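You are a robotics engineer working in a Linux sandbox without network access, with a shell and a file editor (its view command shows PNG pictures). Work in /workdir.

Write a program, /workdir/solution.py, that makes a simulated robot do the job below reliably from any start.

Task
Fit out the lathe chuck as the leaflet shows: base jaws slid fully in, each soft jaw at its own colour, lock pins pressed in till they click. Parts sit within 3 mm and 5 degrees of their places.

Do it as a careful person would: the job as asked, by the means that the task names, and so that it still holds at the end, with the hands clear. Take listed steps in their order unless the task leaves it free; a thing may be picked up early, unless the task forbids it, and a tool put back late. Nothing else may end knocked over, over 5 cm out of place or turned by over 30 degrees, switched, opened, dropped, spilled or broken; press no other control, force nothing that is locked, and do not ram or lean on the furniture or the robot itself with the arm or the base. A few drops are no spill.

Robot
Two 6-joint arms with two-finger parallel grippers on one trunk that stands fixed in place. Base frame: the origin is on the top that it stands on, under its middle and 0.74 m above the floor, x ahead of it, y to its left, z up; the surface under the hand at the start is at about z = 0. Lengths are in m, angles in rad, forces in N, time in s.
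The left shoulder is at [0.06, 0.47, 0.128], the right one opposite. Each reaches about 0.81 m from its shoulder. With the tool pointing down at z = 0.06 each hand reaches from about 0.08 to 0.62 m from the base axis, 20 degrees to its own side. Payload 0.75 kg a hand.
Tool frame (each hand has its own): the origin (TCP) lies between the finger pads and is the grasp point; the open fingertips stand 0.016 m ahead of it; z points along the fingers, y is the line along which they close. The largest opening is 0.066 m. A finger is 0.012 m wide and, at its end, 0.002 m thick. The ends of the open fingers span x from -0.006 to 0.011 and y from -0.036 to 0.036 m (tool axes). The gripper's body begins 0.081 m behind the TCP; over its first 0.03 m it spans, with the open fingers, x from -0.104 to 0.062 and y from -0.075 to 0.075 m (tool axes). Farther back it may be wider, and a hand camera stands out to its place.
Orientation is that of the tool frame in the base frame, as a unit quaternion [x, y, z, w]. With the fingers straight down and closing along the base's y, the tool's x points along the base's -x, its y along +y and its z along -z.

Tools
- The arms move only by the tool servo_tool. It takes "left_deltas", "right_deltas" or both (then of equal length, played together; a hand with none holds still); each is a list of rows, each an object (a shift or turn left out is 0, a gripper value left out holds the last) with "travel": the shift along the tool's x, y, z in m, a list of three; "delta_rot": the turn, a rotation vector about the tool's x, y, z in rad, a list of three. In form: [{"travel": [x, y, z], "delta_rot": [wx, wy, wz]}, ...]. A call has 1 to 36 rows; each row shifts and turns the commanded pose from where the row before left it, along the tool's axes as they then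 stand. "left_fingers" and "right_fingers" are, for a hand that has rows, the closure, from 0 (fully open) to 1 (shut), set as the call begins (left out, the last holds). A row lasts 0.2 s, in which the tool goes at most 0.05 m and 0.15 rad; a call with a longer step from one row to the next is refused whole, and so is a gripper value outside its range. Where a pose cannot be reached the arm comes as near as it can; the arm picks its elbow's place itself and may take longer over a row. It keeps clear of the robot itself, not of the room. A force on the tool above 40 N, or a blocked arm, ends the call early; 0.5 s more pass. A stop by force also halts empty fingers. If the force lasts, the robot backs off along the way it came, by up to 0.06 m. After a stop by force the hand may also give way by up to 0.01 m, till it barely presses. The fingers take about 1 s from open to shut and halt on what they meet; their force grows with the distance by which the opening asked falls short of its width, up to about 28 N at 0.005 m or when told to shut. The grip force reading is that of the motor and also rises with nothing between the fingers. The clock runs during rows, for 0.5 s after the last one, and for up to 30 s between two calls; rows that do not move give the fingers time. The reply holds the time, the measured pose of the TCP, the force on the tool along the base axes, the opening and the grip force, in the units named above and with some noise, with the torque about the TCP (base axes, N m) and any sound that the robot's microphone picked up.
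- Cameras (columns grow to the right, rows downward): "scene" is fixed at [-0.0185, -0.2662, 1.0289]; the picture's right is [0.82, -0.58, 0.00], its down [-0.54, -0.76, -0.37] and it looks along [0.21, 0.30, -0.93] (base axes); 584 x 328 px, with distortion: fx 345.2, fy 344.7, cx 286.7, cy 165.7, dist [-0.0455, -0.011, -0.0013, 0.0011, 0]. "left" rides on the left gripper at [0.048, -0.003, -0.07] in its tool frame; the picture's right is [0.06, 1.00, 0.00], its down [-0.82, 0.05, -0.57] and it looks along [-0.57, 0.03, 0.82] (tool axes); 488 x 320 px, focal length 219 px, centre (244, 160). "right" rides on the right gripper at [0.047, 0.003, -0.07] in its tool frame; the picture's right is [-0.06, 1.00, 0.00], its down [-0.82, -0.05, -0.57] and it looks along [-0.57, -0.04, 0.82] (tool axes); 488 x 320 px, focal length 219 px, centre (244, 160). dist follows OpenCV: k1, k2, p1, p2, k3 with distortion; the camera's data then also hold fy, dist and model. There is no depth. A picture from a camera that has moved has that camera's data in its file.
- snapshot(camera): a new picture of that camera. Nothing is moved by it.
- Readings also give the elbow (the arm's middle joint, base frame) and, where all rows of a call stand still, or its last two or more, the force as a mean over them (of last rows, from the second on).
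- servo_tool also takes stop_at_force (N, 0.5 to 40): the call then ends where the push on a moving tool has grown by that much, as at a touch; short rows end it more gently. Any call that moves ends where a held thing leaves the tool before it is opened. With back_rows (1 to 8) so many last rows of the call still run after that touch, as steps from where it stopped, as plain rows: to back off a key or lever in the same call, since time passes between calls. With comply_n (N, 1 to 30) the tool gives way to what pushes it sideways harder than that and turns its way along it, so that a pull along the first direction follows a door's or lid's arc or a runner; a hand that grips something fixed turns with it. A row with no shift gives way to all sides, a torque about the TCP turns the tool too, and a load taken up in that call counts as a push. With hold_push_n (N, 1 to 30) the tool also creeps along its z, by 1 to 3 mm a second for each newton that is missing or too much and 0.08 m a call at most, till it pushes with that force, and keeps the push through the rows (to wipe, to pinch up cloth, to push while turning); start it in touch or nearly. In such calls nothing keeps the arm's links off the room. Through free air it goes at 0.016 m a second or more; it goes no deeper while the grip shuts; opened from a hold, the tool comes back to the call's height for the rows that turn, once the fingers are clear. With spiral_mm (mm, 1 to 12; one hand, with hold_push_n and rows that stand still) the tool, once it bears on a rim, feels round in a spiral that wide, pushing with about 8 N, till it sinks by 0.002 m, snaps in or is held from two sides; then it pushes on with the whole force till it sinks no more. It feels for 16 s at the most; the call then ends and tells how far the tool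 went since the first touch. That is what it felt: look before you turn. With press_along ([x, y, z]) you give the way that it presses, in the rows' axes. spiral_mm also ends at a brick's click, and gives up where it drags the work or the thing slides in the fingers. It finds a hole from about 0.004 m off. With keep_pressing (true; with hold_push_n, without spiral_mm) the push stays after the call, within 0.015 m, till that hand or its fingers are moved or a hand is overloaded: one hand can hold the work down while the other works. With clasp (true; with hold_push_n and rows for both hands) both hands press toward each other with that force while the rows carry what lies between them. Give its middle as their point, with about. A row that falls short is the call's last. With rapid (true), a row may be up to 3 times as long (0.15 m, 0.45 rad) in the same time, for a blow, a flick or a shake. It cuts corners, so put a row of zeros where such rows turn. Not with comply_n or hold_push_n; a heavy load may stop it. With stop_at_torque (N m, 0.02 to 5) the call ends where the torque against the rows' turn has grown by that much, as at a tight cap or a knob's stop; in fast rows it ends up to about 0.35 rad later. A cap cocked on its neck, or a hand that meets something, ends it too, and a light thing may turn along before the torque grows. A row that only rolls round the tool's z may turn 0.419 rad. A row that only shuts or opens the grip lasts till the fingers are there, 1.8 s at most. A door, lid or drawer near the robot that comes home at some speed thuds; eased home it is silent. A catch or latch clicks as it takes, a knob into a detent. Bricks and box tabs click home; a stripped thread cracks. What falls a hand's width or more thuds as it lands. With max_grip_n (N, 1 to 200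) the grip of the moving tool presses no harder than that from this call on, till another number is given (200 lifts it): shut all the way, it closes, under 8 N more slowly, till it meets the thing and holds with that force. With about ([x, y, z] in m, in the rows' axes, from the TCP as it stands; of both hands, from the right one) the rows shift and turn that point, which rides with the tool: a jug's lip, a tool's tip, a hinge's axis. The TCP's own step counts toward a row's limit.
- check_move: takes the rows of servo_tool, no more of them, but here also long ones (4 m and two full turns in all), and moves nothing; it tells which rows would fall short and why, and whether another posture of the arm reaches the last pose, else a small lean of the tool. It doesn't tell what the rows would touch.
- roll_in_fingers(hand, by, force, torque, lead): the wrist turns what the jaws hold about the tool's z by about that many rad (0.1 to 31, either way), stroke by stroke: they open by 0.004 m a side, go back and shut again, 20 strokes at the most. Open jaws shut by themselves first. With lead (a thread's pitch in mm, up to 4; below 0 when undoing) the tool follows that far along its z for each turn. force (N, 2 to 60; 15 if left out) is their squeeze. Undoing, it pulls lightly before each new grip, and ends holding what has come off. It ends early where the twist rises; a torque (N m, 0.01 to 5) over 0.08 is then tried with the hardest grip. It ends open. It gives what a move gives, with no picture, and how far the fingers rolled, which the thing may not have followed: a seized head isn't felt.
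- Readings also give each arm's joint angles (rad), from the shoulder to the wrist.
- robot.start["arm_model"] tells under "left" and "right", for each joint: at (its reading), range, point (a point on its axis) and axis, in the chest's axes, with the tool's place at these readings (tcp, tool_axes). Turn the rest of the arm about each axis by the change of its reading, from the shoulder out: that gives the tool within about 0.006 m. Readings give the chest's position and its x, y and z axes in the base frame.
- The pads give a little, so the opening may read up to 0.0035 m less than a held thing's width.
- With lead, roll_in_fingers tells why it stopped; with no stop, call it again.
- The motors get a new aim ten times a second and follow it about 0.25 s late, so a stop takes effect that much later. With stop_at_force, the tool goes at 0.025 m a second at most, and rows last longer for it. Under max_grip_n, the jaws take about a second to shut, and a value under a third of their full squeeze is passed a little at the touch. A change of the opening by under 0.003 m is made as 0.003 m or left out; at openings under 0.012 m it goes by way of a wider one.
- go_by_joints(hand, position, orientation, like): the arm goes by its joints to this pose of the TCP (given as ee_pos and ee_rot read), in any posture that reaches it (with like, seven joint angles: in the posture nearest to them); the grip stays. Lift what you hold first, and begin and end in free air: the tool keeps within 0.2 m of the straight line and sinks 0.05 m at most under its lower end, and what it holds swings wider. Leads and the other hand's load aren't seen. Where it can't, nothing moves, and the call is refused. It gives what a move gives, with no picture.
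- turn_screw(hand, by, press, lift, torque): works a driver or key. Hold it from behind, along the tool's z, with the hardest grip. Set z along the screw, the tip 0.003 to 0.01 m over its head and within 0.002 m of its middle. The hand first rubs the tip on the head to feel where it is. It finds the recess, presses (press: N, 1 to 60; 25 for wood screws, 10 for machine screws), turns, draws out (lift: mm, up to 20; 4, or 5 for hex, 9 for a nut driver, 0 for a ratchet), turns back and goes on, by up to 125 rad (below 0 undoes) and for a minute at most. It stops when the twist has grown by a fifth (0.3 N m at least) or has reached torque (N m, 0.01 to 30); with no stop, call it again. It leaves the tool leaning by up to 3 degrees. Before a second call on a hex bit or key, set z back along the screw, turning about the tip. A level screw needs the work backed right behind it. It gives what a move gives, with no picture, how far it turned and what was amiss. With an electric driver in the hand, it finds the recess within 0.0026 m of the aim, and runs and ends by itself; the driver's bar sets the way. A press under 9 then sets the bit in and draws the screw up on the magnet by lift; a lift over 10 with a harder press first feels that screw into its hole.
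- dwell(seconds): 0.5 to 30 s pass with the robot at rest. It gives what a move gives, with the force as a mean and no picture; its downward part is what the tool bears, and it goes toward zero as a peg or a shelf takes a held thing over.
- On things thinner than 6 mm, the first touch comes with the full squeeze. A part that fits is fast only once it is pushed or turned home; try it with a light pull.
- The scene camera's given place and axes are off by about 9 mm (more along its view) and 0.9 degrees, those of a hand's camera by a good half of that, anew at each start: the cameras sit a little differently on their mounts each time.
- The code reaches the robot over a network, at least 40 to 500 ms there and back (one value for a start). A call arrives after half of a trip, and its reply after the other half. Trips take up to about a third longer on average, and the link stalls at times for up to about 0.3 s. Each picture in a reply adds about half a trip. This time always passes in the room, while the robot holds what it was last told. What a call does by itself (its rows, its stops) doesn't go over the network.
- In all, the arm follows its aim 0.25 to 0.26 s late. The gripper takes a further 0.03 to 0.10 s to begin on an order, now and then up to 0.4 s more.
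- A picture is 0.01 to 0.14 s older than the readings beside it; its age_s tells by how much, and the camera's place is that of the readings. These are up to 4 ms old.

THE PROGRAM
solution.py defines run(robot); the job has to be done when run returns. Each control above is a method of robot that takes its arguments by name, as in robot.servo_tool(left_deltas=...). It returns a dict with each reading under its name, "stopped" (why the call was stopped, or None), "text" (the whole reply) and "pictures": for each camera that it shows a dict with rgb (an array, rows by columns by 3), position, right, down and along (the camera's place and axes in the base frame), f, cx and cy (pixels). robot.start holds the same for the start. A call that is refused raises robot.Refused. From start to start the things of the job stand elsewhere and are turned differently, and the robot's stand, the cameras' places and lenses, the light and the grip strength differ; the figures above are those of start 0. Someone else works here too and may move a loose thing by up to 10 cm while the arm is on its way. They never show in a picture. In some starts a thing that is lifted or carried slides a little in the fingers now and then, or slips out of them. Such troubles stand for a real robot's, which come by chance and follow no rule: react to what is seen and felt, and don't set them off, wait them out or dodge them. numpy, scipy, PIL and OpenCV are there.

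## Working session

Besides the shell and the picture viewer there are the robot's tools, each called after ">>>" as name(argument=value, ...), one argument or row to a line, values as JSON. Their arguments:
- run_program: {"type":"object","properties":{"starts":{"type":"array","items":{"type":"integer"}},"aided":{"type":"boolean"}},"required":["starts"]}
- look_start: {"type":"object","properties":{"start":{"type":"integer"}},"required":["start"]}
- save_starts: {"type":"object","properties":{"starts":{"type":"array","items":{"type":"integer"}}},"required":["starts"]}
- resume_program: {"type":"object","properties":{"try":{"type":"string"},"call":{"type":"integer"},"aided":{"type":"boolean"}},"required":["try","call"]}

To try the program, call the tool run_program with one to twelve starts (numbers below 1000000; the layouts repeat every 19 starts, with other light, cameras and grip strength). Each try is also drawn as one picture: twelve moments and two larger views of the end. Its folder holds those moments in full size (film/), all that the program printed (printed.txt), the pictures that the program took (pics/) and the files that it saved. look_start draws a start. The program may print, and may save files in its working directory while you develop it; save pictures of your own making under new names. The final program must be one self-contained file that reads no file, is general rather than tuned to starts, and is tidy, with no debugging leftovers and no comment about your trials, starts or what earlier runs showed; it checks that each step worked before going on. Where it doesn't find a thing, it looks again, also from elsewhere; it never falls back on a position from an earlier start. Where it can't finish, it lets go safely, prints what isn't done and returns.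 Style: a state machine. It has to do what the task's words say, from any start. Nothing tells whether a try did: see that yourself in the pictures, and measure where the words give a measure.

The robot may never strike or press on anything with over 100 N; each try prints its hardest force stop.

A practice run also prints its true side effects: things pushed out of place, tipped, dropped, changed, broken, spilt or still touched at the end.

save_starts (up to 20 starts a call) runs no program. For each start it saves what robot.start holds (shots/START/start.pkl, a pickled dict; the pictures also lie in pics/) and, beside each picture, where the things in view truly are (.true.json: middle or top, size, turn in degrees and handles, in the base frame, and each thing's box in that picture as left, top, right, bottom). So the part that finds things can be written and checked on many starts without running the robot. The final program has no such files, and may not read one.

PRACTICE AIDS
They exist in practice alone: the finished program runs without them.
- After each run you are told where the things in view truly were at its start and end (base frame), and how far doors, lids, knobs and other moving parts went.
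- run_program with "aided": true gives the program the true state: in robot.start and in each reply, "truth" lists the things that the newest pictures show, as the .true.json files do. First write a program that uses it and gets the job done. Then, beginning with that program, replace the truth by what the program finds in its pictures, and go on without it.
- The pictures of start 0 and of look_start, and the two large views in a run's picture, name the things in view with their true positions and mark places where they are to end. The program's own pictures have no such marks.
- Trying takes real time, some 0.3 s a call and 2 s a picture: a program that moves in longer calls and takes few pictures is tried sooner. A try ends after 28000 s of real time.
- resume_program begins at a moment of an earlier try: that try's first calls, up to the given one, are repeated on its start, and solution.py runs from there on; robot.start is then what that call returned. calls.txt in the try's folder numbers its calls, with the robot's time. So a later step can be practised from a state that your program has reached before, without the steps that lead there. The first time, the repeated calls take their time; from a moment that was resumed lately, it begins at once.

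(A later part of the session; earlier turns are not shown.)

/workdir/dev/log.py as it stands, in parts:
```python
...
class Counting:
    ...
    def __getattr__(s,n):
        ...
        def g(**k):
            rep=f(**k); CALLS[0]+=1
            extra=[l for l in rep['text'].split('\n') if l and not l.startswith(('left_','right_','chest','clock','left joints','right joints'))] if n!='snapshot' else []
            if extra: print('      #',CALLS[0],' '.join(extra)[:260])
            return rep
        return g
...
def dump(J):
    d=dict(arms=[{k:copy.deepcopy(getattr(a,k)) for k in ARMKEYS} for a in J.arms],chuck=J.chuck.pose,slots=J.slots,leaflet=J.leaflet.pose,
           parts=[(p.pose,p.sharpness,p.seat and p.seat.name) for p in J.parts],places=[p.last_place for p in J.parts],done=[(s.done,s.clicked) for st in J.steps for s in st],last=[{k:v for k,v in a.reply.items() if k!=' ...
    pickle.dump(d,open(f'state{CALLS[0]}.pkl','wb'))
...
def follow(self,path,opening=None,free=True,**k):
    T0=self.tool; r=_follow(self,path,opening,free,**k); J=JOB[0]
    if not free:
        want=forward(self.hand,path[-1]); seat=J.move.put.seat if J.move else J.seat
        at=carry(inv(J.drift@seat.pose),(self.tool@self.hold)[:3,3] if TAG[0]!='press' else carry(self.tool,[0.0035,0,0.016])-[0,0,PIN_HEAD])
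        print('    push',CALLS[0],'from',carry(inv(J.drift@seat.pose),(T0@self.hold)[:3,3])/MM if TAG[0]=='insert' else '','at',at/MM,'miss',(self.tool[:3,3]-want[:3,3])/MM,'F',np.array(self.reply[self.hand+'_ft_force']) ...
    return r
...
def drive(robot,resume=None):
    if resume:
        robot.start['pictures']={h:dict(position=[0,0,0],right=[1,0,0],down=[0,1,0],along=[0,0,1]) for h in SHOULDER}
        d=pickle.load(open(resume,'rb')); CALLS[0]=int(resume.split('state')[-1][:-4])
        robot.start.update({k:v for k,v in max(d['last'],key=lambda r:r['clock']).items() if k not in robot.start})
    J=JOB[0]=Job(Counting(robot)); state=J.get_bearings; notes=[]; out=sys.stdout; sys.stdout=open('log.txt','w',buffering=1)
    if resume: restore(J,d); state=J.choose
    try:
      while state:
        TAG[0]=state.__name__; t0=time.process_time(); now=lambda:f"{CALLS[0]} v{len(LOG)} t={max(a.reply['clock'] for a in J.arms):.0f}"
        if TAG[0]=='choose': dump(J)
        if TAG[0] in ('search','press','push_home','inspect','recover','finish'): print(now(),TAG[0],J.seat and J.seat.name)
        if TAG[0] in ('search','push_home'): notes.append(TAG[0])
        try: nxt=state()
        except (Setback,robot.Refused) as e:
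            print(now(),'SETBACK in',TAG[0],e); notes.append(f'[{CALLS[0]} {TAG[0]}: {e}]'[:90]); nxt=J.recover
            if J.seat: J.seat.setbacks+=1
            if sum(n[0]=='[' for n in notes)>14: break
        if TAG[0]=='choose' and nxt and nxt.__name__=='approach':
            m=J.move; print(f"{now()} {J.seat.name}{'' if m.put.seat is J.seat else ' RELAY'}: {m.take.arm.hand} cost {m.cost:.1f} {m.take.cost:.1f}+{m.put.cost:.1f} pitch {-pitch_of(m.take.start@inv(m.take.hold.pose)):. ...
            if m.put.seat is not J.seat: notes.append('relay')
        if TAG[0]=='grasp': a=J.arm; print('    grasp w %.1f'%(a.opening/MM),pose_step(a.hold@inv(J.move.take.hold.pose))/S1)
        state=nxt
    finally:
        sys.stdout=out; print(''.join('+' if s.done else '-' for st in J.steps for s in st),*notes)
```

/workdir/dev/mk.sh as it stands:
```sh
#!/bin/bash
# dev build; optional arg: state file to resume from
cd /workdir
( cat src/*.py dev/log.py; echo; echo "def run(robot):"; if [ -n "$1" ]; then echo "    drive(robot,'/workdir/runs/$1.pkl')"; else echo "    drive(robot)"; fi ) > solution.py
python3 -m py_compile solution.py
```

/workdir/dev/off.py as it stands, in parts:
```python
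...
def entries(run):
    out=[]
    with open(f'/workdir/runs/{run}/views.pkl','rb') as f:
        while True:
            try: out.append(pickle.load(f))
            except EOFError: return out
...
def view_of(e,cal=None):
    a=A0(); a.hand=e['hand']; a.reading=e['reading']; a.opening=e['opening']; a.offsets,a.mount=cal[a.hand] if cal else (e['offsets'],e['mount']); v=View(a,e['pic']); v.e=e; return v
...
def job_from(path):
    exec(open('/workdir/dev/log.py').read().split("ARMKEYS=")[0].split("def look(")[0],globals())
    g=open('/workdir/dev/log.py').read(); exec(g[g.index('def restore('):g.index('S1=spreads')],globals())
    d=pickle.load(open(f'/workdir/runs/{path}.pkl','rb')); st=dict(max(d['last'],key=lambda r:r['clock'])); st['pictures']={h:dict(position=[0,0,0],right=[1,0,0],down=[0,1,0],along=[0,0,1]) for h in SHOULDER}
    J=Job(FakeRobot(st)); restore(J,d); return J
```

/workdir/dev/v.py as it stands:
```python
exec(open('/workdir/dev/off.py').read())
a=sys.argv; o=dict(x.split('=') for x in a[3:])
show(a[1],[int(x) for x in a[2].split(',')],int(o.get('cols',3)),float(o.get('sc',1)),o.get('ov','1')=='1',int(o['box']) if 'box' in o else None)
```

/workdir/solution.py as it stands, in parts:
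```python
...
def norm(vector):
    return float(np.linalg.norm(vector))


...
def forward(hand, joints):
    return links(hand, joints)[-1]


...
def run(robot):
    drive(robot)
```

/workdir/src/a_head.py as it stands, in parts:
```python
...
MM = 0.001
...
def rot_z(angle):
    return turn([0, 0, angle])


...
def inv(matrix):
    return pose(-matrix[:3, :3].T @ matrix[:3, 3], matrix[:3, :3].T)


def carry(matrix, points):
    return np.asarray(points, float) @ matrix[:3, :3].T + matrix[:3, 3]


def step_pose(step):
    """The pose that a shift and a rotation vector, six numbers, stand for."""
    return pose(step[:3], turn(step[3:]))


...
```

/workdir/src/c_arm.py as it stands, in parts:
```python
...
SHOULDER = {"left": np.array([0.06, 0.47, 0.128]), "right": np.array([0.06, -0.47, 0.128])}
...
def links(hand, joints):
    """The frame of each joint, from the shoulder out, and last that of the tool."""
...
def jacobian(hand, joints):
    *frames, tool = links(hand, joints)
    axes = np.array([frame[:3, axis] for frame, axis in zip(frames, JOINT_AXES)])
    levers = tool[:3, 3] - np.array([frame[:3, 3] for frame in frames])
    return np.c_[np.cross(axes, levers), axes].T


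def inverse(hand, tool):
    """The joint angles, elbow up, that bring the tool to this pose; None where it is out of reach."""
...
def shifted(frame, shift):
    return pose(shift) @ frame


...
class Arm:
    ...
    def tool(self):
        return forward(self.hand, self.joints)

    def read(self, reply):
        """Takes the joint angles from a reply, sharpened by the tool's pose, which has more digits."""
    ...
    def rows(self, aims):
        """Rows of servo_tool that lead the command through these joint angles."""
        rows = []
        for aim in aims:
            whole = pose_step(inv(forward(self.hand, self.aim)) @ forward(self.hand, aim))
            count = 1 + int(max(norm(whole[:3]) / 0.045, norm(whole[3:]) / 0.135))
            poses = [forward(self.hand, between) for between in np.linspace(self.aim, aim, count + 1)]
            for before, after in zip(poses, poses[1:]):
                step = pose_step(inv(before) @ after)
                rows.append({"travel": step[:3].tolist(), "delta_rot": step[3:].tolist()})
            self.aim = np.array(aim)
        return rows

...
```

```bash
cd /workdir; grep -v "^    push" runs/015_start1/log.txt | cut -c1-200 | tail -60; echo ------; grep -v "^    push" runs/015_start6/log.txt | cut -c1-200 | tail -75
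```

```text
66 v29 t=183 search the work stop
68 v30 t=187 the work stop: left cost 0.4 0.1+0.2 pitch -0>-0 cpu 0.5
    grasp w 19.2 [ 1.3  0.  -1.4  0.   0.1  0. ]
    sight 31 hold [-0.7  0.1  1.6 -0.1 -0.2 -0. ] drift [ 0.  -0.5 -0. ]
    sight 32 hold [-0.  0. -0.  0.  0.  0.] drift [-0.1  0.2  0.1]
    judge 33 the work stop True [-0.1  0.1  0. ] True
95 v34 t=233 the base jaw at blue: left cost 3.3 0.9+2.1 pitch 23>23 cpu 0.9
    grasp w 21.2 [ 0.   0.  -0.2  0.  -0.2  0. ]
    sight 35 hold [-0.2 -0.1  0.5 -0.3 -0.1 -0.3] drift [-0. -0.  0.]
    sight 36 hold [-0.1 -0.  -0.1 -0.2  0.   0.1] drift [0.1 1.1 0.2]
    judge 37 the base jaw at blue True [-0.1 -0.2 -0.2] True
123 v38 t=289 the base jaw at red: left cost 1.1 0.1+0.9 pitch -0>-0 cpu 0.4
    grasp w 21.2 [ 0.6  0.   0.4  0.  -0.1  0. ]
    sight 39 hold [ 0.1  0.1 -0.3 -0.2  0.4 -0.1] drift [-0.2  0.1 -0. ]
    sight 40 hold [-0.1 -0.   0.  -0.1  0.1  0. ] drift [-0.2  0.8 -0.1]
    judge 41 the base jaw at red True [ 0.1  0.3 -0.1] True
148 v42 t=337 the base jaw at green: left cost 1.3 0.2+0.9 pitch 0>-0 cpu 0.0
    grasp w 21.2 [ 0.4  0.   0.5  0.  -0.   0. ]
    sight 43 hold [ 0.4  0.1  0.3  0.  -0.3 -0. ] drift [0.3 0.1 0. ]
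    sight 44 hold [ 0.2  0.  -0.2  0.  -0.2  0. ] drift [0.  0.8 0. ]
    judge 45 the base jaw at green True [ 0.1  0.3 -0.1] True
170 v46 t=384 the green soft jaw: right cost 1.2 0.4+0.5 pitch 7>7 cpu 0.2
    grasp w 29.6 [-0.   0.   0.4  0.   0.1  0. ]
    judge 47 the base jaw at green False  True
    sight 47 hold [-0.5 -0.1 -0.4  0.1  0.2 -0.2] drift [ 0.  -0.9  0.1]
    judge 48 the base jaw at green False  True
    sight 48 hold [-0.  -0.   0.1  0.1  0.1 -0.1] drift [-0.  -0.7  0.1]
    judge 49 the green soft jaw True [-0.4  0.2 -0.7] True
189 v50 t=429 the red soft jaw: right cost 0.5 0.2+0.1 pitch 0>-0 cpu 0.1
    grasp w 29.6 [ 0.2  0.   0.5  0.  -0.1  0. ]
    judge 51 the base jaw at red False  True
    sight 51 hold [-0.3  0.  -0.3  0.1  0.8 -0.1] drift [ 0.3 -0.2  0.3]
    judge 52 the base jaw at red False  True
    sight 52 hold [ 0.  -0.   0.2 -0.   0.1  0. ] drift [ 0.4 -0.4  0.2]
    judge 53 the red soft jaw False  False
214 v54 t=470 SETBACK in check the red soft jaw is not in its place
214 v54 t=470 recover the red soft jaw
214 v54 t=470 search the blue soft jaw
235 v64 t=513 search the blue soft jaw
261 v76 t=588 search the blue soft jaw
      # 298 right hand out of reach, approached as far as the arm can: row 12 (row 12: the arm would meet the robot's body; short by 0.003 m and 0.0 rad)
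353 v119 t=835 search the blue soft jaw
487 v183 t=1176 the blue soft jaw: right cost 0.5 0.3+0.1 pitch 0>-0 cpu 0.0
    grasp w 29.6 [-0.1  0.   0.   0.   0.1  0. ]
    judge 184 the base jaw at blue False  True
    sight 184 hold [ 0.3  0.  -0.1  0.1  0.6 -0.3] drift [ 0.3 -0.4  0.2]
    judge 185 the base jaw at blue False  True
    sight 185 hold [-0.1  0.1  0.4  0.1  0.2 -0.1] drift [ 0.3 -0.3  0.2]
    judge 186 the blue soft jaw True [-0.1 -0.6 -0.6] True
511 v187 t=1221 finish the red soft jaw
Not done: the red soft jaw, the lock pin at red, the lock pin at green, the lock pin at blue.
------
228 v55 t=520 the blue soft jaw: right cost 0.7 0.2+0.4 pitch -0>-0 cpu 0.1
    grasp w 29.5 [0.4 0.  1.  0.  0.  0. ]
    judge 56 the base jaw at blue False  True
    sight 56 hold [ 0.  -0.1  0.5 -0.1  0.  -0.1] drift [-0.1  0.2 -0.3]
    judge 57 the base jaw at blue False  True
    sight 57 hold [-0.  -0.   0.  -0.   0.1 -0.1] drift [0.2 0.2 0.5]
    judge 58 the blue soft jaw True [ 0.9 -0.9 -0.1] True
255 v59 t=574 the lock pin at green: right cost 3.3 1.8+1.4 pitch 23>23 cpu 5.2
257 v60 t=584 SETBACK in approach the lock pin is not where it was
257 v60 t=584 recover the lock pin at green
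257 v60 t=584 search the lock pin at blue
259 v61 t=588 the lock pin at green: right cost 3.2 1.8+1.4 pitch 23>23 cpu 5.3
261 v62 t=596 SETBACK in approach the lock pin is not where it was
261 v62 t=596 recover the lock pin at green
261 v62 t=596 search the lock pin at blue
263 v63 t=600 the lock pin at green: right cost 3.2 1.8+1.4 pitch 23>23 cpu 4.6
265 v64 t=608 SETBACK in approach the lock pin is not where it was
265 v64 t=608 recover the lock pin at green
265 v64 t=608 search the lock pin at blue
267 v65 t=612 the lock pin at green: right cost 3.2 1.8+1.4 pitch 23>23 cpu 5.1
269 v66 t=620 SETBACK in approach the lock pin is not where it was
269 v66 t=620 recover the lock pin at green
269 v66 t=620 search the lock pin at blue
271 v67 t=624 the lock pin at green: right cost 3.2 1.8+1.4 pitch 23>23 cpu 5.1
273 v68 t=632 SETBACK in approach the lock pin is not where it was
273 v68 t=632 recover the lock pin at green
273 v68 t=632 search the lock pin at blue
275 v69 t=636 the lock pin at green: right cost 3.2 1.8+1.4 pitch 23>23 cpu 5.2
277 v70 t=645 SETBACK in approach the lock pin is not where it was
277 v70 t=645 recover the lock pin at green
277 v70 t=645 search the lock pin at blue
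279 v71 t=649 the lock pin at green: right cost 3.2 1.8+1.4 pitch 23>23 cpu 5.0
281 v72 t=657 SETBACK in approach the lock pin is not where it was
281 v72 t=657 recover the lock pin at green
281 v72 t=657 search the lock pin at blue
283 v73 t=661 the lock pin at green: right cost 3.2 1.8+1.4 pitch 23>23 cpu 4.8
285 v74 t=669 SETBACK in approach the lock pin is not where it was
285 v74 t=669 recover the lock pin at green
285 v74 t=669 search the lock pin at blue
287 v75 t=673 the lock pin at green: right cost 3.2 1.8+1.4 pitch 23>23 cpu 6.3
289 v76 t=682 SETBACK in approach the lock pin is not where it was
289 v76 t=682 recover the lock pin at green
289 v76 t=682 search the lock pin at blue
291 v77 t=686 the lock pin at green: right cost 3.2 1.8+1.4 pitch 23>23 cpu 5.1
293 v78 t=694 SETBACK in approach the lock pin is not where it was
293 v78 t=694 recover the lock pin at green
293 v78 t=694 search the lock pin at blue
295 v79 t=698 the lock pin at red: right cost 1.2 0.7+0.4 pitch 8>7 cpu 3.4
    grasp w 14.4 [-0.4  0.   0.4  0.  -0.2  0. ]
    judge 80 the red soft jaw True [ 0.9  0.6 -0.4] True
    sight 80 hold [-0.3  0.   0.9  0.1 -0.3 -0. ] drift [ 0.1  0.3 -0.3]
    judge 81 the red soft jaw True [ 0.9  0.5 -0.3] True
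    sight 81 hold [-0.4  0.1  0.5  0.1  0.2 -0. ] drift [ 0.3  0.2 -0.3]
    judge 82 the lock pin at red True [ 1.2 -0.1 11.8] False
317 v83 t=742 press the lock pin at red
      # 324 heard: snap
    judge 83 the lock pin at red True [ 0.5 -0.   1.4] True
328 v84 t=770 the lock pin at blue: right cost 6.3 3.2+3.0 pitch -37>45 cpu 1.0
    grasp w 14.3 [-0.8  0.   0.1  0.   0.2  0. ]
    judge 85 the blue soft jaw False  True
    sight 85 hold [-0.7 -0.1  0.6 -0.   0.2 -0. ] drift [0.5 0.3 0.4]
    judge 86 the blue soft jaw True [ 0.5 -0.5 -0.1] True
    sight 86 hold [-0.2  0.   0.   0.1  0.2  0. ] drift [ 0.4 -0.   0.5]
348 v87 t=813 SETBACK in insert the lock pin at blue is blocked
348 v87 t=813 recover the lock pin at blue
    judge 87 the blue soft jaw False  True
    sight 87 hold [ 0.1 -0.  -0.1 -0.   0.3  0. ] drift [0.5 0.2 0.3]
    judge 88 the blue soft jaw False  True
    sight 88 hold [ 0.1  0.   0.   0.1 -0.4 -0. ] drift [0.5 0.  0.6]
    judge 89 the lock pin at blue True [ 0.5  0.6 15.3] False
359 v90 t=831 press the lock pin at blue
      # 367 heard: snap
    judge 90 the lock pin at blue True [ 0.6 -0.1  1.9] True
371 v91 t=856 finish the lock pin at blue
Not done: the lock pin at green.
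```

```bash
cd /workdir; python3 dev/v.py 015_start5 34,35,36,37,38,39,40,41,42,43,44,45 cols=3 sc=1
```

```text
(no output)
```

View /workdir/view/a.png

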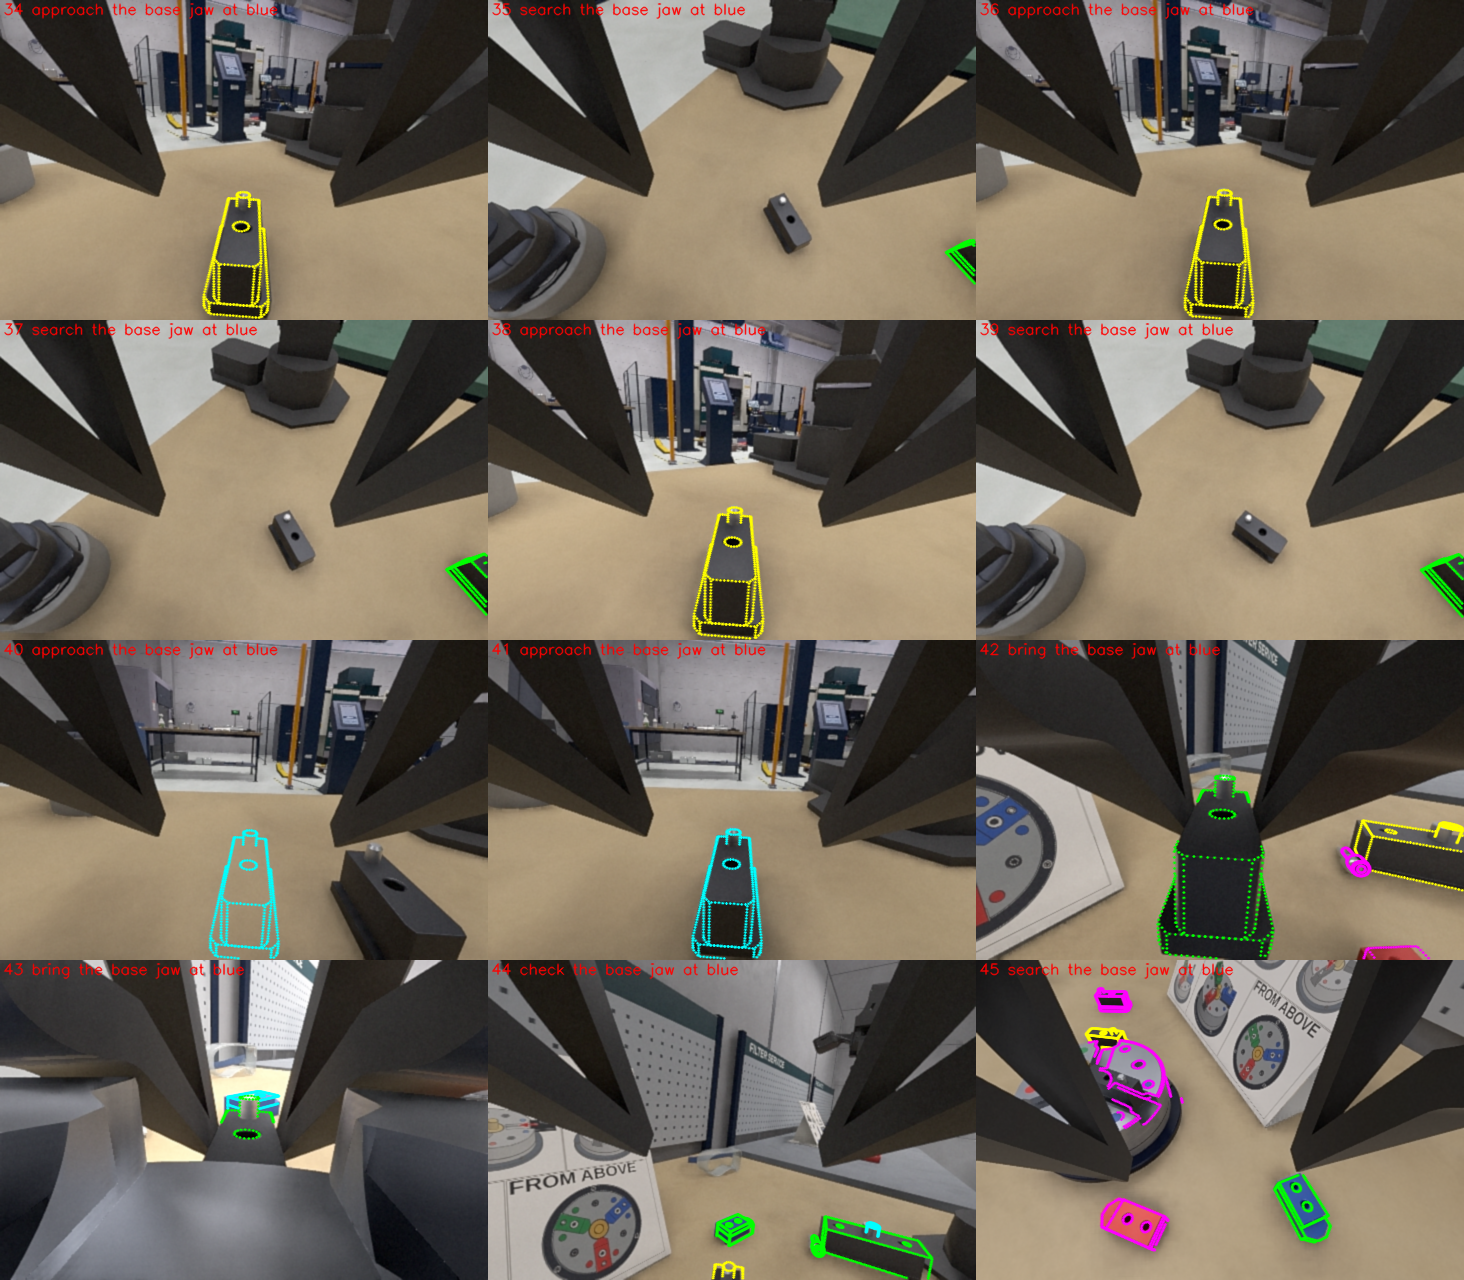

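```bash
cd /workdir; sed -n 122,140p runs/015_start5/calls.txt | cut -c1-260; cat > dev/t.py <<'E'
exec(open('/workdir/dev/off.py').read())
E=entries('015_start5')
for i in (41,42,43,44):
    e=E[i]; v=view_of(e); print(i,e['call'],np.degrees(e['reading']),v.tool[:3,3]/MM,v.tool[:3,2], e['hold'] is not None and (v.tool@e['hold'])[:3,3]/MM)
    for t in e['truth'] or []:
        if 'base' in t['name']: print('   ',t)
print(E[43]['chuck'])
E
python3 dev/t.py
```

```text
122 290.6 s servo_tool
123 297.8 s servo_tool
124 298.0 s snapshot
125 300.0 s servo_tool
126 300.2 s snapshot
127 302.3 s servo_tool
128 304.2 s servo_tool
129 305.9 s servo_tool
130 307.8 s servo_tool
131 310.5 s servo_tool
132 317.0 s servo_tool
133 320.7 s servo_tool
134 325.1 s servo_tool
135 329.1 s servo_tool
136 334.1 s servo_tool
137 335.8 s servo_tool
138 338.0 s servo_tool
139 339.5 s servo_tool
140 339.7 s snapshot
41 117 [-40.81  14.17 111.05 -17.04  86.02 152.12] [227.97 244.46  74.19] [-0.61  0.06 -0.79] [225.8  244.69  38.61]
    {'name': 'base jaw', 'centre': [0.201, 0.248, 0.02], 'size': [0.06, 0.031, 0.04], 'yaw': 174.0, 'tilt': 0, 'foot_top_z': [0.0, 0.04]}
    {'name': 'base jaw', 'centre': [0.343, 0.113, 0.02], 'size': [0.06, 0.031, 0.04], 'yaw': -43.0, 'tilt': 0, 'foot_top_z': [0.0, 0.04]}
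    {'name': 'base jaw', 'centre': [0.397, 0.248, 0.02], 'size': [0.06, 0.031, 0.04], 'yaw': 145.0, 'tilt': 0, 'foot_top_z': [0.0, 0.04]}
42 124 [-67.22  55.95  28.98   6.82  57.81  -7.91] [ 355.93 -160.67  114.09] [ 0.3  -0.51 -0.81] [ 356.44 -161.4    78.6 ]
    {'name': 'base jaw', 'centre': [0.357, -0.161, 0.099], 'size': [0.06, 0.031, 0.04], 'yaw': -60.0, 'tilt': 2, 'foot_top_z': [0.078, 0.12]}
    {'name': 'base jaw', 'centre': [0.343, 0.113, 0.02], 'size': [0.06, 0.031, 0.04], 'yaw': -43.0, 'tilt': 0, 'foot_top_z': [0.0, 0.04]}
    {'name': 'base jaw', 'centre': [0.397, 0.248, 0.02], 'size': [0.06, 0.031, 0.04], 'yaw': 145.0, 'tilt': 0, 'foot_top_z': [0.0, 0.04]}
43 126 [-67.21  53.9   44.51   7.61  45.32  -9.02] [ 352.31 -152.35   51.76] [ 0.29 -0.49 -0.82] [ 352.4  -152.44   16.33]
    {'name': 'base jaw', 'centre': [0.353, -0.153, 0.037], 'size': [0.06, 0.031, 0.04], 'yaw': -60.0, 'tilt': 3, 'foot_top_z': [0.015, 0.058]}
    {'name': 'base jaw', 'centre': [0.343, 0.113, 0.02], 'size': [0.06, 0.031, 0.04], 'yaw': -43.0, 'tilt': 0, 'foot_top_z': [0.0, 0.04]}
    {'name': 'base jaw', 'centre': [0.397, 0.248, 0.02], 'size': [0.06, 0.031, 0.04], 'yaw': 145.0, 'tilt': 0, 'foot_top_z': [0.0, 0.04]}
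44 140 [-68.78  11.73  89.27  12.49  28.86 -17.42] [291.54 -42.56 223.27] [ 0.37 -0.66 -0.65] [294.58 -50.96 188.98]
    {'name': 'base jaw', 'centre': [0.317, -0.091, 0.09], 'size': [0.06, 0.031, 0.04], 'yaw': -58.0, 'tilt': 0, 'foot_top_z': [0.07, 0.11]}
    {'name': 'base jaw', 'centre': [0.343, 0.113, 0.02], 'size': [0.06, 0.031, 0.04], 'yaw': -43.0, 'tilt': 0, 'foot_top_z': [0.0, 0.04]}
    {'name': 'base jaw', 'centre': [0.397, 0.248, 0.02], 'size': [0.06, 0.031, 0.04], 'yaw': 145.0, 'tilt': 0, 'foot_top_z': [0.0, 0.04]}
[[-1.    0.    0.    0.29]
 [-0.   -1.   -0.   -0.05]
 [-0.    0.    1.    0.07]
 [ 0.    0.    0.    1.  ]]
```

```bash
cd /workdir; cat > dev/t.py <<'E'
exec(open('/workdir/dev/off.py').read())
E=entries('015_start5')
J=job_from('015_start5/state115'); a=J.arms[0]
print('sag',np.degrees(a.sag),'off',np.degrees(a.offsets))
seat=[s for s in J.steps[1] if 'blue' in s.name][0]
for i,k in ((42,0),(43,1)):
    e=E[i]; T=shifted(seat.pose,seat.way_in[k])@inv(e['hold']); q=inverse('left',T)
    print(T[:3,3]/MM,np.degrees(q),'got',np.degrees(e['reading']+e['offsets']))
E
python3 dev/t.py; sed -n 1,40p runs/015_start5/printed.txt | cut -c1-300
```

```text
sag [-0.   0.2  0.1 -0.1  0.1  0.1] off [ 1.3 -0.4  0.3 -2.6  1.7  1. ]
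[ 357.  -161.   124.6] [-65.8  53.9  31.1   4.3  57.8  -7. ] got [-65.9  55.5  29.3   4.2  59.5  -6.9]
[ 353.3 -154.1   92.5] [-65.9  50.4  43.8   4.8  48.5  -7.9] got [-65.9  53.5  44.8   5.   47.   -8. ]
++-------- [93 grasp: the base jaw did not come up] search [102 grasp: the base jaw did not come up] search [111 bring: the left arm was stopped on its way] search [140 check: the base jaw at blue is not in its place] search search search search relay [464 bring: the right arm was stopped on its way
```

```bash
cd /workdir; python3 - <<'E'
s=open('dev/log.py').read()
s=s.replace("""            if extra: print('      #',CALLS[0],' '.join(extra)[:260])
""","""            extra=[l for l in extra if not l.startswith('stops so far')]
            if extra: print('      #',CALLS[0],' '.join(extra)[:260])
            if n!='snapshot': pickle.dump((CALLS[0],k,{a:b for a,b in rep.items() if a not in('pictures','truth')},{a.hand:(a.aim.copy(),a.sag.copy(),a.offsets.copy()) for a in JOB[0].arms}),open('moves.pkl','ab'))
""")
s=s.replace("""    if not free:
        want""","""    m=(self.tool[:3,3]-forward(self.hand,path[-1])[:3,3])/MM
    if free and r and norm(m)>6: print('    BIG MISS',CALLS[0],m,'q',np.degrees(path[-1]),'err',np.degrees(self.joints-path[-1]),'sag',np.degrees(self.sag))
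    if not free:
        want""")
open('dev/log.py','w').write(s)
E
cp solution.py /tmp/old.py; python3 - <<'E'
import subprocess
subprocess.run(['/workdir/dev/mk.sh','015_start5/state115'])
s=open('/workdir/solution.py').read()
s=s.replace("        state=nxt\n","        state=nxt\n        if CALLS[0]>126: break\n")
open('/workdir/solution.py','w').write(s)
E
```

```text
(no output)
```

>>> resume_program(
  try="015_start5",
  call=115,
  aided=true,
)

```text
start 5: the program ran to its end; ended at 301 s after 12 calls; force stops 0; side effects: ch jaw0 is still touched; picture: runs/016_start5/film.png
truly, at the start (base frame, m): brass work stop middle [0.317, 0.255, 0.022], turned -29.0 degrees; base jaw middle [0.193, 0.178, 0.02], turned 146.0 degrees; red soft jaw middle [0.268, -0.204, 0.012], turned -53.0 degrees; base jaw middle [0.343, 0.113, 0.02], turned -43.0 degrees; blue soft jaw middle [0.428, -0.294, 0.012], turned 78.0 degrees; base jaw middle [0.397, 0.248, 0.02], turned 145.0 degrees; green soft jaw middle [0.063, -0.171, 0.012], turned -99.0 degrees; lock pin middle [0.176, -0.305, 0.007], turned 112.0 degrees; lock pin middle [0.238, -0.388, 0.032], turned -78.0 degrees; lock pin middle [0.311, -0.354, 0.007], turned -126.0 degrees; oil can middle [0.67, 0.451, 0.093], turned -70.0 degrees; black pin stand middle [0.238, -0.388, 0.02], turned -78.0 degrees
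truly, at the end (base frame, m): brass work stop middle [0.295, -0.05, 0.076], turned 79.0 degrees; base jaw middle [0.354, -0.153, 0.036], turned -60.0 degrees; red soft jaw middle [0.268, -0.204, 0.012], turned -53.0 degrees; base jaw middle [0.343, 0.113, 0.02], turned -43.0 degrees; blue soft jaw middle [0.428, -0.294, 0.012], turned 78.0 degrees; base jaw middle [0.397, 0.248, 0.02], turned 145.0 degrees; green soft jaw middle [0.063, -0.171, 0.012], turned -99.0 degrees; lock pin middle [0.176, -0.305, 0.007], turned 112.0 degrees; lock pin middle [0.238, -0.388, 0.032], turned -78.0 degrees; lock pin middle [0.311, -0.354, 0.007], turned -126.0 degrees; black pin stand middle [0.238, -0.388, 0.02], turned -78.0 degrees; leaflet middle [0.587, 0.009, 0.133], turned -97.0 degrees; safety goggles middle [0.67, -0.55, 0.037], turned -102.0 degrees
+---------
```

```bash
cd /workdir; cat runs/016_start5/log.txt | cut -c1-250; cat > dev/t.py <<'E'
exec(open('/workdir/dev/off.py').read())
def moves(run):
    out=[]
    with open(f'/workdir/runs/{run}/moves.pkl','rb') as f:
        while True:
            try: out.append(pickle.load(f))
            except EOFError: return out
for c,k,rep,st in moves('016_start5'):
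    aim,sag,off=st['left']; q=np.array(rep['left_joint angles'])[[0,1,3,4,5,6]]*[-1,1,1,-1,1,-1]
    print(c,len(k['left_deltas']),'aim',np.degrees(aim),'q-aim',np.degrees(q-aim),'sag',np.degrees(sag),rep['left_ft_force'])
print(rep['text'])
E
python3 dev/t.py
```

```text
115 v0 t=277 the base jaw at blue: left cost 6.6 2.6+4.0 pitch 37>38 cpu 1.0
    grasp w 21.3 [-0.1  0.   0.1  0.  -0.1  0. ]
    BIG MISS 124 [ -1.1   0.4 -11.4] q [-65.8  53.7  31.3   4.2  57.8  -7. ] err [-0.   1.8 -2.  -0.2  1.9  0. ] sag [-0.1  1.9 -1.7 -0.2  1.6  0.2]
    sight 1 hold [-0.4 -0.2  0.   0.  -0.1  0.2] drift [-0.  0.  0.]
    BIG MISS 126 [ -0.6   1.5 -41.5] q [-65.8  50.5  43.6   4.5  48.8  -7.6] err [-0.   3.3  0.6  0.2 -1.3 -0.3] sag [-0.1  3.1 -1.3 -0.1  0.8  0. ]
    sight 2 hold [0. 0. 0. 0. 0. 0.] drift [-0.2  0.  -0.2]
116 7 aim [-40.85  14.1  110.62 -16.91  86.12 151.76] q-aim [ 0.06  0.11  0.36 -0.11 -0.12  0.25] sag [-0.01  0.19  0.11 -0.07  0.06  0.06] [1.3, -1.4, 0.2]
118 4 aim [-41.96  14.28 113.96 -17.68  82.45 152.22] q-aim [ 0.13  0.1   0.34 -0.02 -0.06  0.36] sag [ 0.02  0.13  0.23 -0.09 -0.02  0.15] [0.2, 0.1, -0.7]
119 9 aim [-43.71  15.19 118.56 -18.95  76.82 152.94] q-aim [-0.   -0.07  0.21 -0.25 -0.05  0.27] sag [ 0.07  0.11  0.28 -0.06 -0.02  0.23] [-0.6, 0.3, 0.8]
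120 3 aim [-43.69  15.27 118.58 -18.88  76.81 152.94] q-aim [-0.03  0.14  0.2  -0.2  -0.09  0.04] sag [ 0.05  0.03  0.26 -0.13 -0.01  0.23] [-0.3, -0.3, 0.1]
121 3 aim [-43.66  15.25 118.6  -18.85  76.83 153.  ] q-aim [-0.06  0.16  0.17 -0.17 -0.11 -0.02] sag [ 0.01  0.06  0.24 -0.16 -0.03  0.17] [0.9, -0.6, -1.0]
122 5 aim [-43.72  15.29 118.54 -18.88  76.79 152.85] q-aim [ 0.01  0.01  0.23 -0.14 -0.07  0.24] sag [-0.01  0.07  0.22 -0.17 -0.04  0.11] [-0.6, 1.0, 0.4]
123 7 aim [-43.72   9.6  115.95 -18.46  84.45 149.92] q-aim [-0.05  0.31  0.13  0.07 -0.17  0.2 ] sag [-0.01  0.07  0.22 -0.17 -0.04  0.11] [2.0, 0.5, -3.2]
124 32 aim [-67.1   53.93  30.88   6.91  56.23  -8.12] q-aim [-0.1   2.05 -1.89 -0.2   1.75  0.21] sag [-0.04  0.21  0.14 -0.03 -0.1   0.16] [-1.8, 2.8, -4.2]
126 5 aim [-67.06  49.02  45.     7.37  45.57  -8.74] q-aim [-0.15  5.18 -1.11  0.02  0.32 -0.09] sag [-0.08  1.87 -1.68 -0.2   1.6   0.2 ] [8.9, -22.0, -4.3]
clock: 301.0
left_ee_pos: [0.346, -0.1613, 0.0521]
left_ee_rot: [0.487, 0.815, -0.144, 0.279]
left_ft_force: [8.9, -22.0, -4.3]
left_ft_torque: [0.19, 0.08, 0.04]
left_gripper_width: 0.0213
left_gripper_force: 31.9
left_joint angles: [1.173, 0.946, 0.0, 0.766, -0.129, 0.801, 0.154]
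left_elbow: [0.168, 0.2142, 0.2547]
right_ee_pos: [0.2772, -0.5082, 0.2595]
right_ee_rot: [0.014, 0.999, -0.03, 0.013]
right_ft_force: [-0.7, 0.5, -0.5]
right_ft_torque: [0.03, -0.02, -0.02]
right_gripper_width: 0.0661
right_gripper_force: 0.0
right_joint angles: [-0.122, -0.473, 0.0, 1.922, -0.058, 1.662, -0.103]
right_elbow: [-0.0231, -0.4601, 0.4219]
left joints allow a turn about the tool's z of: [3.142, -2.793]
chest position: [0.0001, 0.0, 0.1279]
chest axes: [[1.0, 0.0, 0.0], [0.0, 1.0, 0.0], [0.0, 0.0, 1.0]]
```

```bash
cd /workdir; cat >> dev/off.py <<'E'
def moves(run):
    out=[]
    with open(f'/workdir/runs/{run}/moves.pkl','rb') as f:
        while True:
            try: out.append(pickle.load(f))
            except EOFError: return out
def qread(rep,h):
    s=1 if h=='left' else -1
    return np.array(rep[h+'_joint angles'])[[0,1,3,4,5,6]]*[-s,1,1,-s,1,-s]
E
cat > dev/t.py <<'E'
exec(open('/workdir/dev/off.py').read())
M=moves('016_start5')
T=forward('left',M[-3][3]['left'][0])
for c,k,rep,st in M[-2:]:
    for r in k['left_deltas']:
        T=T@step_pose(np.r_[r['travel'],r['delta_rot']]); print(c,T[:3,3]/MM,np.degrees(inverse('left',T)))
    q=qread(rep,'left'); print('  real',forward('left',q)[:3,3]/MM,np.degrees(q),'tau',jacobian('left',q).T@np.r_[rep['left_ft_force'],rep['left_ft_torque']]); print(rep['text'][:100].replace('\n',' '), [l for l in rep['text'].split('\n') if 'joints' in l])
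E
python3 dev/t.py
```

```text
124 [206.8  240.77 103.1 ] [-43.74   6.96 112.9  -18.7   88.93 148.07]
124 [207.1  239.97 128.24] [-43.74   4.83 110.33 -18.85  93.31 146.36]
124 [206.2  240.83 153.71] [-43.74   2.71 107.76 -18.99  97.69 144.66]
124 [204.32 243.92 178.99] [-43.85   0.59 105.19 -18.81 102.06 142.95]
124 [217.4  229.04 171.27] [-44.82   3.67 102.16 -17.74 100.35 136.66]
124 [230.02 213.76 168.53] [-45.8    5.61  99.13 -16.67  98.38 130.37]
124 [241.74 198.65 166.35] [-46.77   7.54  96.11 -15.6   96.67 124.09]
124 [253.05 183.14 164.35] [-47.75   9.48  93.08 -14.53  94.95 117.8 ]
124 [263.92 167.26 162.56] [-48.72  11.42  90.05 -13.46  93.24 111.51]
124 [274.3  151.03 160.98] [-49.7   13.36  87.02 -12.39  91.53 105.23]
124 [284.15 134.48 159.63] [-50.67  15.3   83.99 -11.31  89.82  98.94]
124 [293.45 117.66 158.52] [-51.65  17.23  80.96 -10.24  88.11  92.65]
124 [302.15 100.6  157.65] [-52.62  19.17  77.93  -9.17  86.39  86.37]
124 [310.22  83.35 157.05] [-53.6   21.11  74.9   -8.1   84.68  80.08]
124 [317.62  65.93 156.71] [-54.57  23.04  71.87  -7.03  82.97  73.79]
124 [324.34  48.41 156.65] [-55.55  24.98  68.84  -5.96  81.26  67.51]
124 [330.34  30.82 156.86] [-56.52  26.91  65.81  -4.89  79.54  61.22]
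124 [335.59  13.22 157.35] [-57.5   28.84  62.78  -3.81  77.83  54.93]
124 [340.08  -4.36 158.13] [-58.47  30.78  59.75  -2.74  76.12  48.65]
124 [343.78 -21.85 159.2 ] [-59.45  32.71  56.73  -1.67  74.41  42.36]
124 [346.68 -39.21 160.54] [-60.42  34.64  53.7   -0.6   72.7   36.07]
124 [348.77 -56.39 162.17] [-61.4   36.58  50.67   0.47  70.98  29.79]
124 [350.03 -73.32 164.08] [-62.37  38.51  47.64   1.54  69.27  23.5 ]
124 [350.45 -89.97 166.27] [-63.35  40.44  44.61   2.61  67.56  17.21]
124 [ 350.04 -106.27  168.72] [-64.33  42.37  41.58   3.68  65.85  10.93]
124 [ 348.79 -122.17  171.43] [-65.3   44.3   38.55   4.76  64.14   4.64]
124 [ 346.7  -137.62  174.4 ] [-66.28  46.23  35.52   5.83  62.42  -1.65]
124 [ 343.78 -152.57  177.61] [-67.25  48.15  32.49   6.9   60.71  -7.93]
124 [ 347.78 -162.15  149.86] [-67.23  51.51  31.46   6.98  58.41  -8.11]
124 [ 352.99 -169.62  121.59] [-67.05  54.86  30.43   7.07  56.1   -8.28]
124 [ 352.99 -169.62  121.59] [-67.05  54.86  30.43   7.07  56.1   -8.28]
124 [ 351.51 -168.83  129.36] [-67.1   53.93  30.88   6.91  56.23  -8.12]
  real [ 349.88 -168.76  114.37] [-67.21  55.98  28.99   6.7   57.98  -7.91] tau [-0.35  2.97  2.17 -0.17  1.    0.01]
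clock: 298.8 left_ee_pos: [0.35, -0.1684, 0.1144] left_ee_rot: [0.48, 0.816, -0.149, 0.286] left_ft_ ["left joints allow a turn about the tool's z of: [3.142, -2.793]"]
126 [ 350.71 -165.6   129.89] [-67.05  50.94  36.95   7.21  52.15  -8.5 ]
126 [ 349.67 -163.35  122.85] [-67.    49.34  41.54   7.36  48.63  -8.71]
126 [ 348.15 -161.38  115.83] [-67.01  48.1   45.45   7.53  45.44  -8.9 ]
126 [ 348.15 -161.38  115.83] [-67.01  48.1   45.45   7.53  45.44  -8.9 ]
126 [ 347.59 -162.42  107.71] [-67.06  49.02  45.     7.37  45.57  -8.74]
  real [ 345.46 -161.65   52.41] [-67.21  54.2   43.89   7.39  45.89  -8.82] tau [-0.62  1.39 -2.82 -0.07 -3.13 -0.01]
clock: 301.0 left_ee_pos: [0.346, -0.1613, 0.0521] left_ee_rot: [0.487, 0.815, -0.144, 0.279] left_f ["left joints allow a turn about the tool's z of: [3.142, -2.793]"]
```

```bash
cd /workdir; python3 dev/v.py 015_start1 52,53 cols=2 sc=1.4; cp view/a.png view/b.png; python3 dev/v.py 015_start6 59,60 cols=2 sc=1.4; python3 -c "
import cv2,numpy as np
cv2.imwrite('view/a.png',np.vstack([cv2.imread('view/b.png'),cv2.imread('view/a.png')]))"; grep -n "truly" runs/015_start6/printed.txt | head -2 | cut -c1-200
```

```text
(no output)
```

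View /workdir/view/a.png

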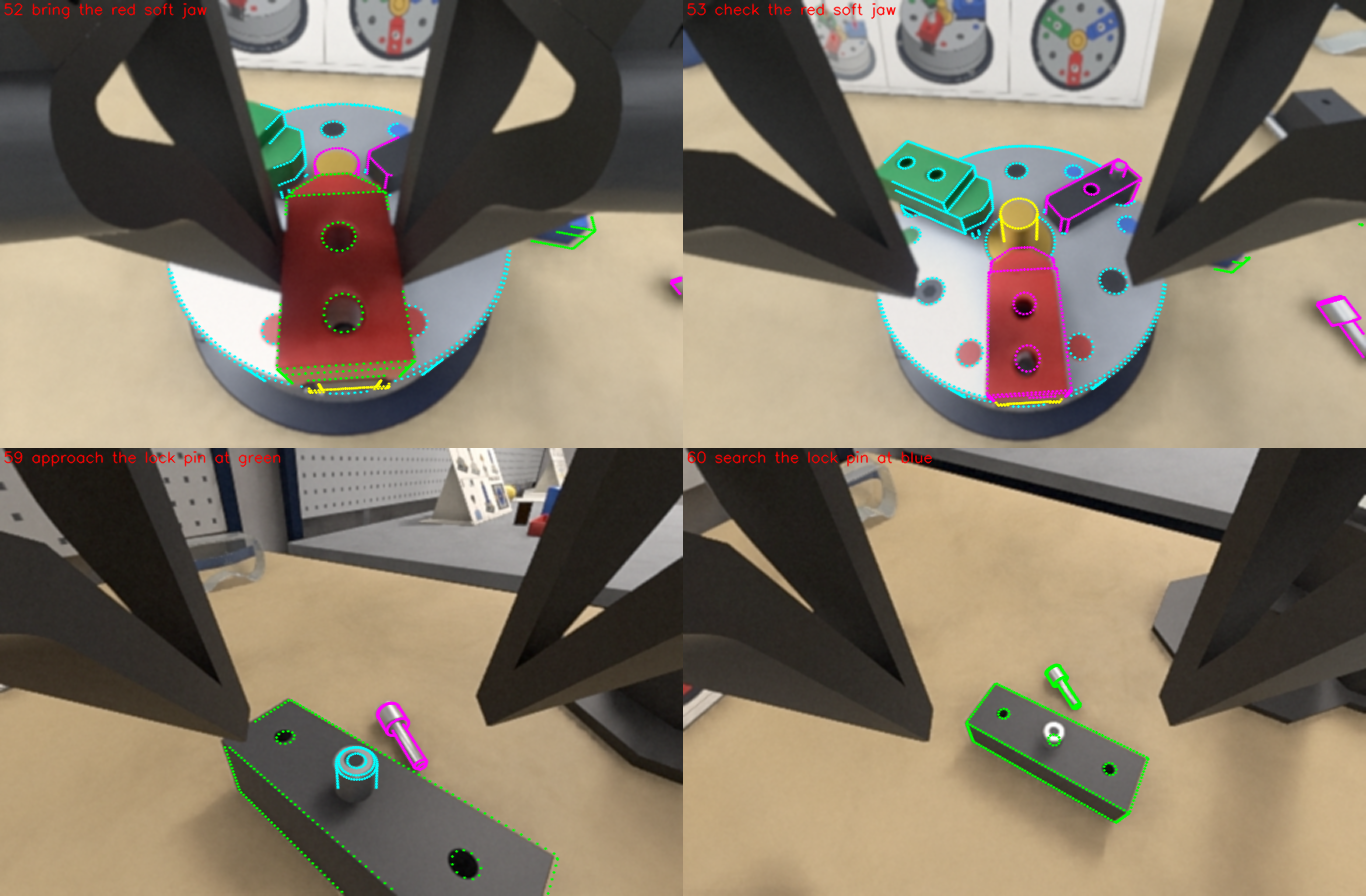

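```bash
cd /workdir; grep -H -B3 "left the tool" runs/01[2-5]*/log.txt | grep -v "stops so far: [0-9]*$" | cut -c6-190; cat > dev/t.py <<'E'
exec(open('/workdir/dev/off.py').read())
MASS=[(1,(0.02,0,0.214),0.79),(2,(0,0,0.106),0.322),(2,(0,0,0.251),0.415),(4,(0,0,0.047),0.115),(4,(0,0,0.11),0.42),(4,(0,0,0.16),0.174)]
def moment(h,q,load):
    F=links(h,q); out=rot_z(q[0])[:,0]
    return 9.81*(sum(m*(carry(F[i],p)-SHOULDER[h])@out for i,p,m in MASS)+load*(F[-1][:3,3]-SHOULDER[h])@out)
for r in ['012_start0']+['015_start%d'%i for i in range(1,7)]:
    E=entries(r); L=[(moment(e['hand'],e['reading'],0),moment(e['hand'],e['reading'],0.3),e['load'],e['i']) for e in E]
    print(r,'free max',sorted(round(l[0],1) for l in L if not l[2])[-3:],'loaded',sorted([(round(l[1],1),l[2][:4],l[3]) for l in L if l[2]])[-5:])
E
python3 dev/t.py
```

```text
014_start0/log.txt-    judge 19 the lock pin at red True [-0.4  0.4  0.6] True
014_start0/log.txt-362 v20 t=786 the lock pin at green RELAY: right cost 7.7 1.0+0.5 pitch 6>8 cpu 2.8
014_start0/log.txt-    grasp w 14.6 [ 0.6  0.  -0.4  0.   0.   0. ]
014_start0/log.txt:      # 375 stopped in row 27 (right hand): the held thing left the tool; the commanded pose is now the measured one

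014_start0/log.txt-375 v21 t=824 search the lock pin at green
014_start0/log.txt-377 v22 t=828 the lock pin at green: right cost 6.3 3.1+3.0 pitch -37>45 cpu 0.8
014_start0/log.txt-    grasp w 14.6 [-0.   0.  -0.   0.   0.1  0. ]
014_start0/log.txt:      # 390 heard: thud stopped in row 13 (right hand): the held thing left the tool; the commanded pose is now the measured one

015_start2/log.txt-    sight 45 hold [-0.1 -0.   0.6 -0.1 -1.6 -0.1] drift [ 0.1 -0.1  0. ]
015_start2/log.txt-    push 171 from [67.4  0.5  2.3] at [51.6 -0.8  3.8] miss [1.  0.1 1.3] F [-1.6  1.8 -3.4] w 21.1
015_start2/log.txt-    push 172 from [51.6 -0.8  3.8] at [51.  -0.8  0.4] miss [ 0.7 -0.4  1.5] F [-1.   0.5 -3.9] w 21.1
015_start2/log.txt:      # 173 stopped in row 7 (left hand): the held thing left the tool; the commanded pose is now the measured one

015_start5/log.txt-    push 81 from [ 0.8 -0.  11.5] at [ 0.7 -0.1  0.4] miss [-0.9 -1.   3.8] F [ 0.5 -2.8 -2.8] w 19.3
015_start5/log.txt-    judge 33 the work stop True [0.1 0.  0. ] True
015_start5/log.txt-85 v34 t=207 the base jaw at blue: left cost 7.8 3.2+4.0 pitch 37>38 cpu 0.7
015_start5/log.txt:      # 93 stopped in row 6 (left hand): the held thing left the tool; the commanded pose is now the measured one

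015_start5/log.txt-93 v35 t=230 recover the base jaw at blue
015_start5/log.txt-93 v35 t=230 search the base jaw at blue
015_start5/log.txt-95 v36 t=234 the base jaw at blue: left cost 7.4 3.3+4.0 pitch 37>38 cpu 0.7
015_start5/log.txt:      # 102 stopped in row 7 (left hand): the held thing left the tool; the commanded pose is now the measured one

015_start5/log.txt-102 v37 t=248 search the base jaw at blue
015_start5/log.txt-104 v38 t=252 the base jaw at blue: left cost 7.4 3.3+4.0 pitch 37>38 cpu 0.6
015_start5/log.txt-    grasp w 21.0 [ 0.   0.  -0.   0.   0.1  0. ]
015_start5/log.txt:      # 111 stopped in row 5 (left hand): the held thing left the tool; the commanded pose is now the measured one

015_start5/log.txt-523 v195 t=1257 SETBACK in insert the base jaw at blue is blocked
015_start5/log.txt-523 v195 t=1257 recover the base jaw at blue
015_start5/log.txt-523 v195 t=1257 finish the base jaw at blue
015_start5/log.txt:      # 524 heard: thud stops so far: 4 stopped in row 29 (right hand): the held thing left the tool; the commanded pose is now the measured one
012_start0 free max [np.float64(8.2), np.float64(8.5), np.float64(8.6)] loaded [(np.float64(8.9), 'work', 34), (np.float64(9.8), 'gree', 49), (np.float64(9.8), 'gree', 50), (np.float64(10.4), 'base', 38), (np.float64(10.7), 'base', 37)]
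015_start1 free max [np.float64(8.7), np.float64(8.8), np.float64(8.8)] loaded [(np.float64(8.9), 'work', 32), (np.float64(9.8), 'gree', 48), (np.float64(9.9), 'gree', 47), (np.float64(10.5), 'base', 36), (np.float64(10.7), 'base', 35)]
015_start2 free max [np.float64(8.3), np.float64(8.5), np.float64(8.7)] loaded [(np.float64(7.3), 'base', 45), (np.float64(8.3), 'work', 32), (np.float64(8.3), 'work', 33), (np.float64(10.3), 'base', 37), (np.float64(10.6), 'base', 36)]
015_start3 free max [np.float64(8.4), np.float64(8.6), np.float64(8.8)] loaded [(np.float64(8.8), 'work', 32), (np.float64(8.9), 'lock', 63), (np.float64(8.9), 'work', 31), (np.float64(9.8), 'gree', 48), (np.float64(9.9), 'gree', 47)]
015_start4 free max [np.float64(8.0), np.float64(8.1), np.float64(8.7)] loaded [(np.float64(9.3), 'red ', 52), (np.float64(9.9), 'base', 37), (np.float64(10.1), 'base', 36), (np.float64(10.1), 'gree', 48), (np.float64(10.1), 'gree', 49)]
015_start5 free max [np.float64(8.7), np.float64(8.8), np.float64(8.9)] loaded [(np.float64(9.5), 'base', 319), (np.float64(10.0), 'work', 31), (np.float64(10.0), 'work', 32), (np.float64(11.3), 'base', 43), (np.float64(11.4), 'base', 42)]
015_start6 free max [np.float64(8.4), np.float64(8.4), np.float64(8.7)] loaded [(np.float64(9.6), 'lock', 80), (np.float64(9.7), 'red ', 49), (np.float64(9.8), 'red ', 48), (np.float64(10.4), 'base', 37), (np.float64(10.6), 'base', 36)]
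```

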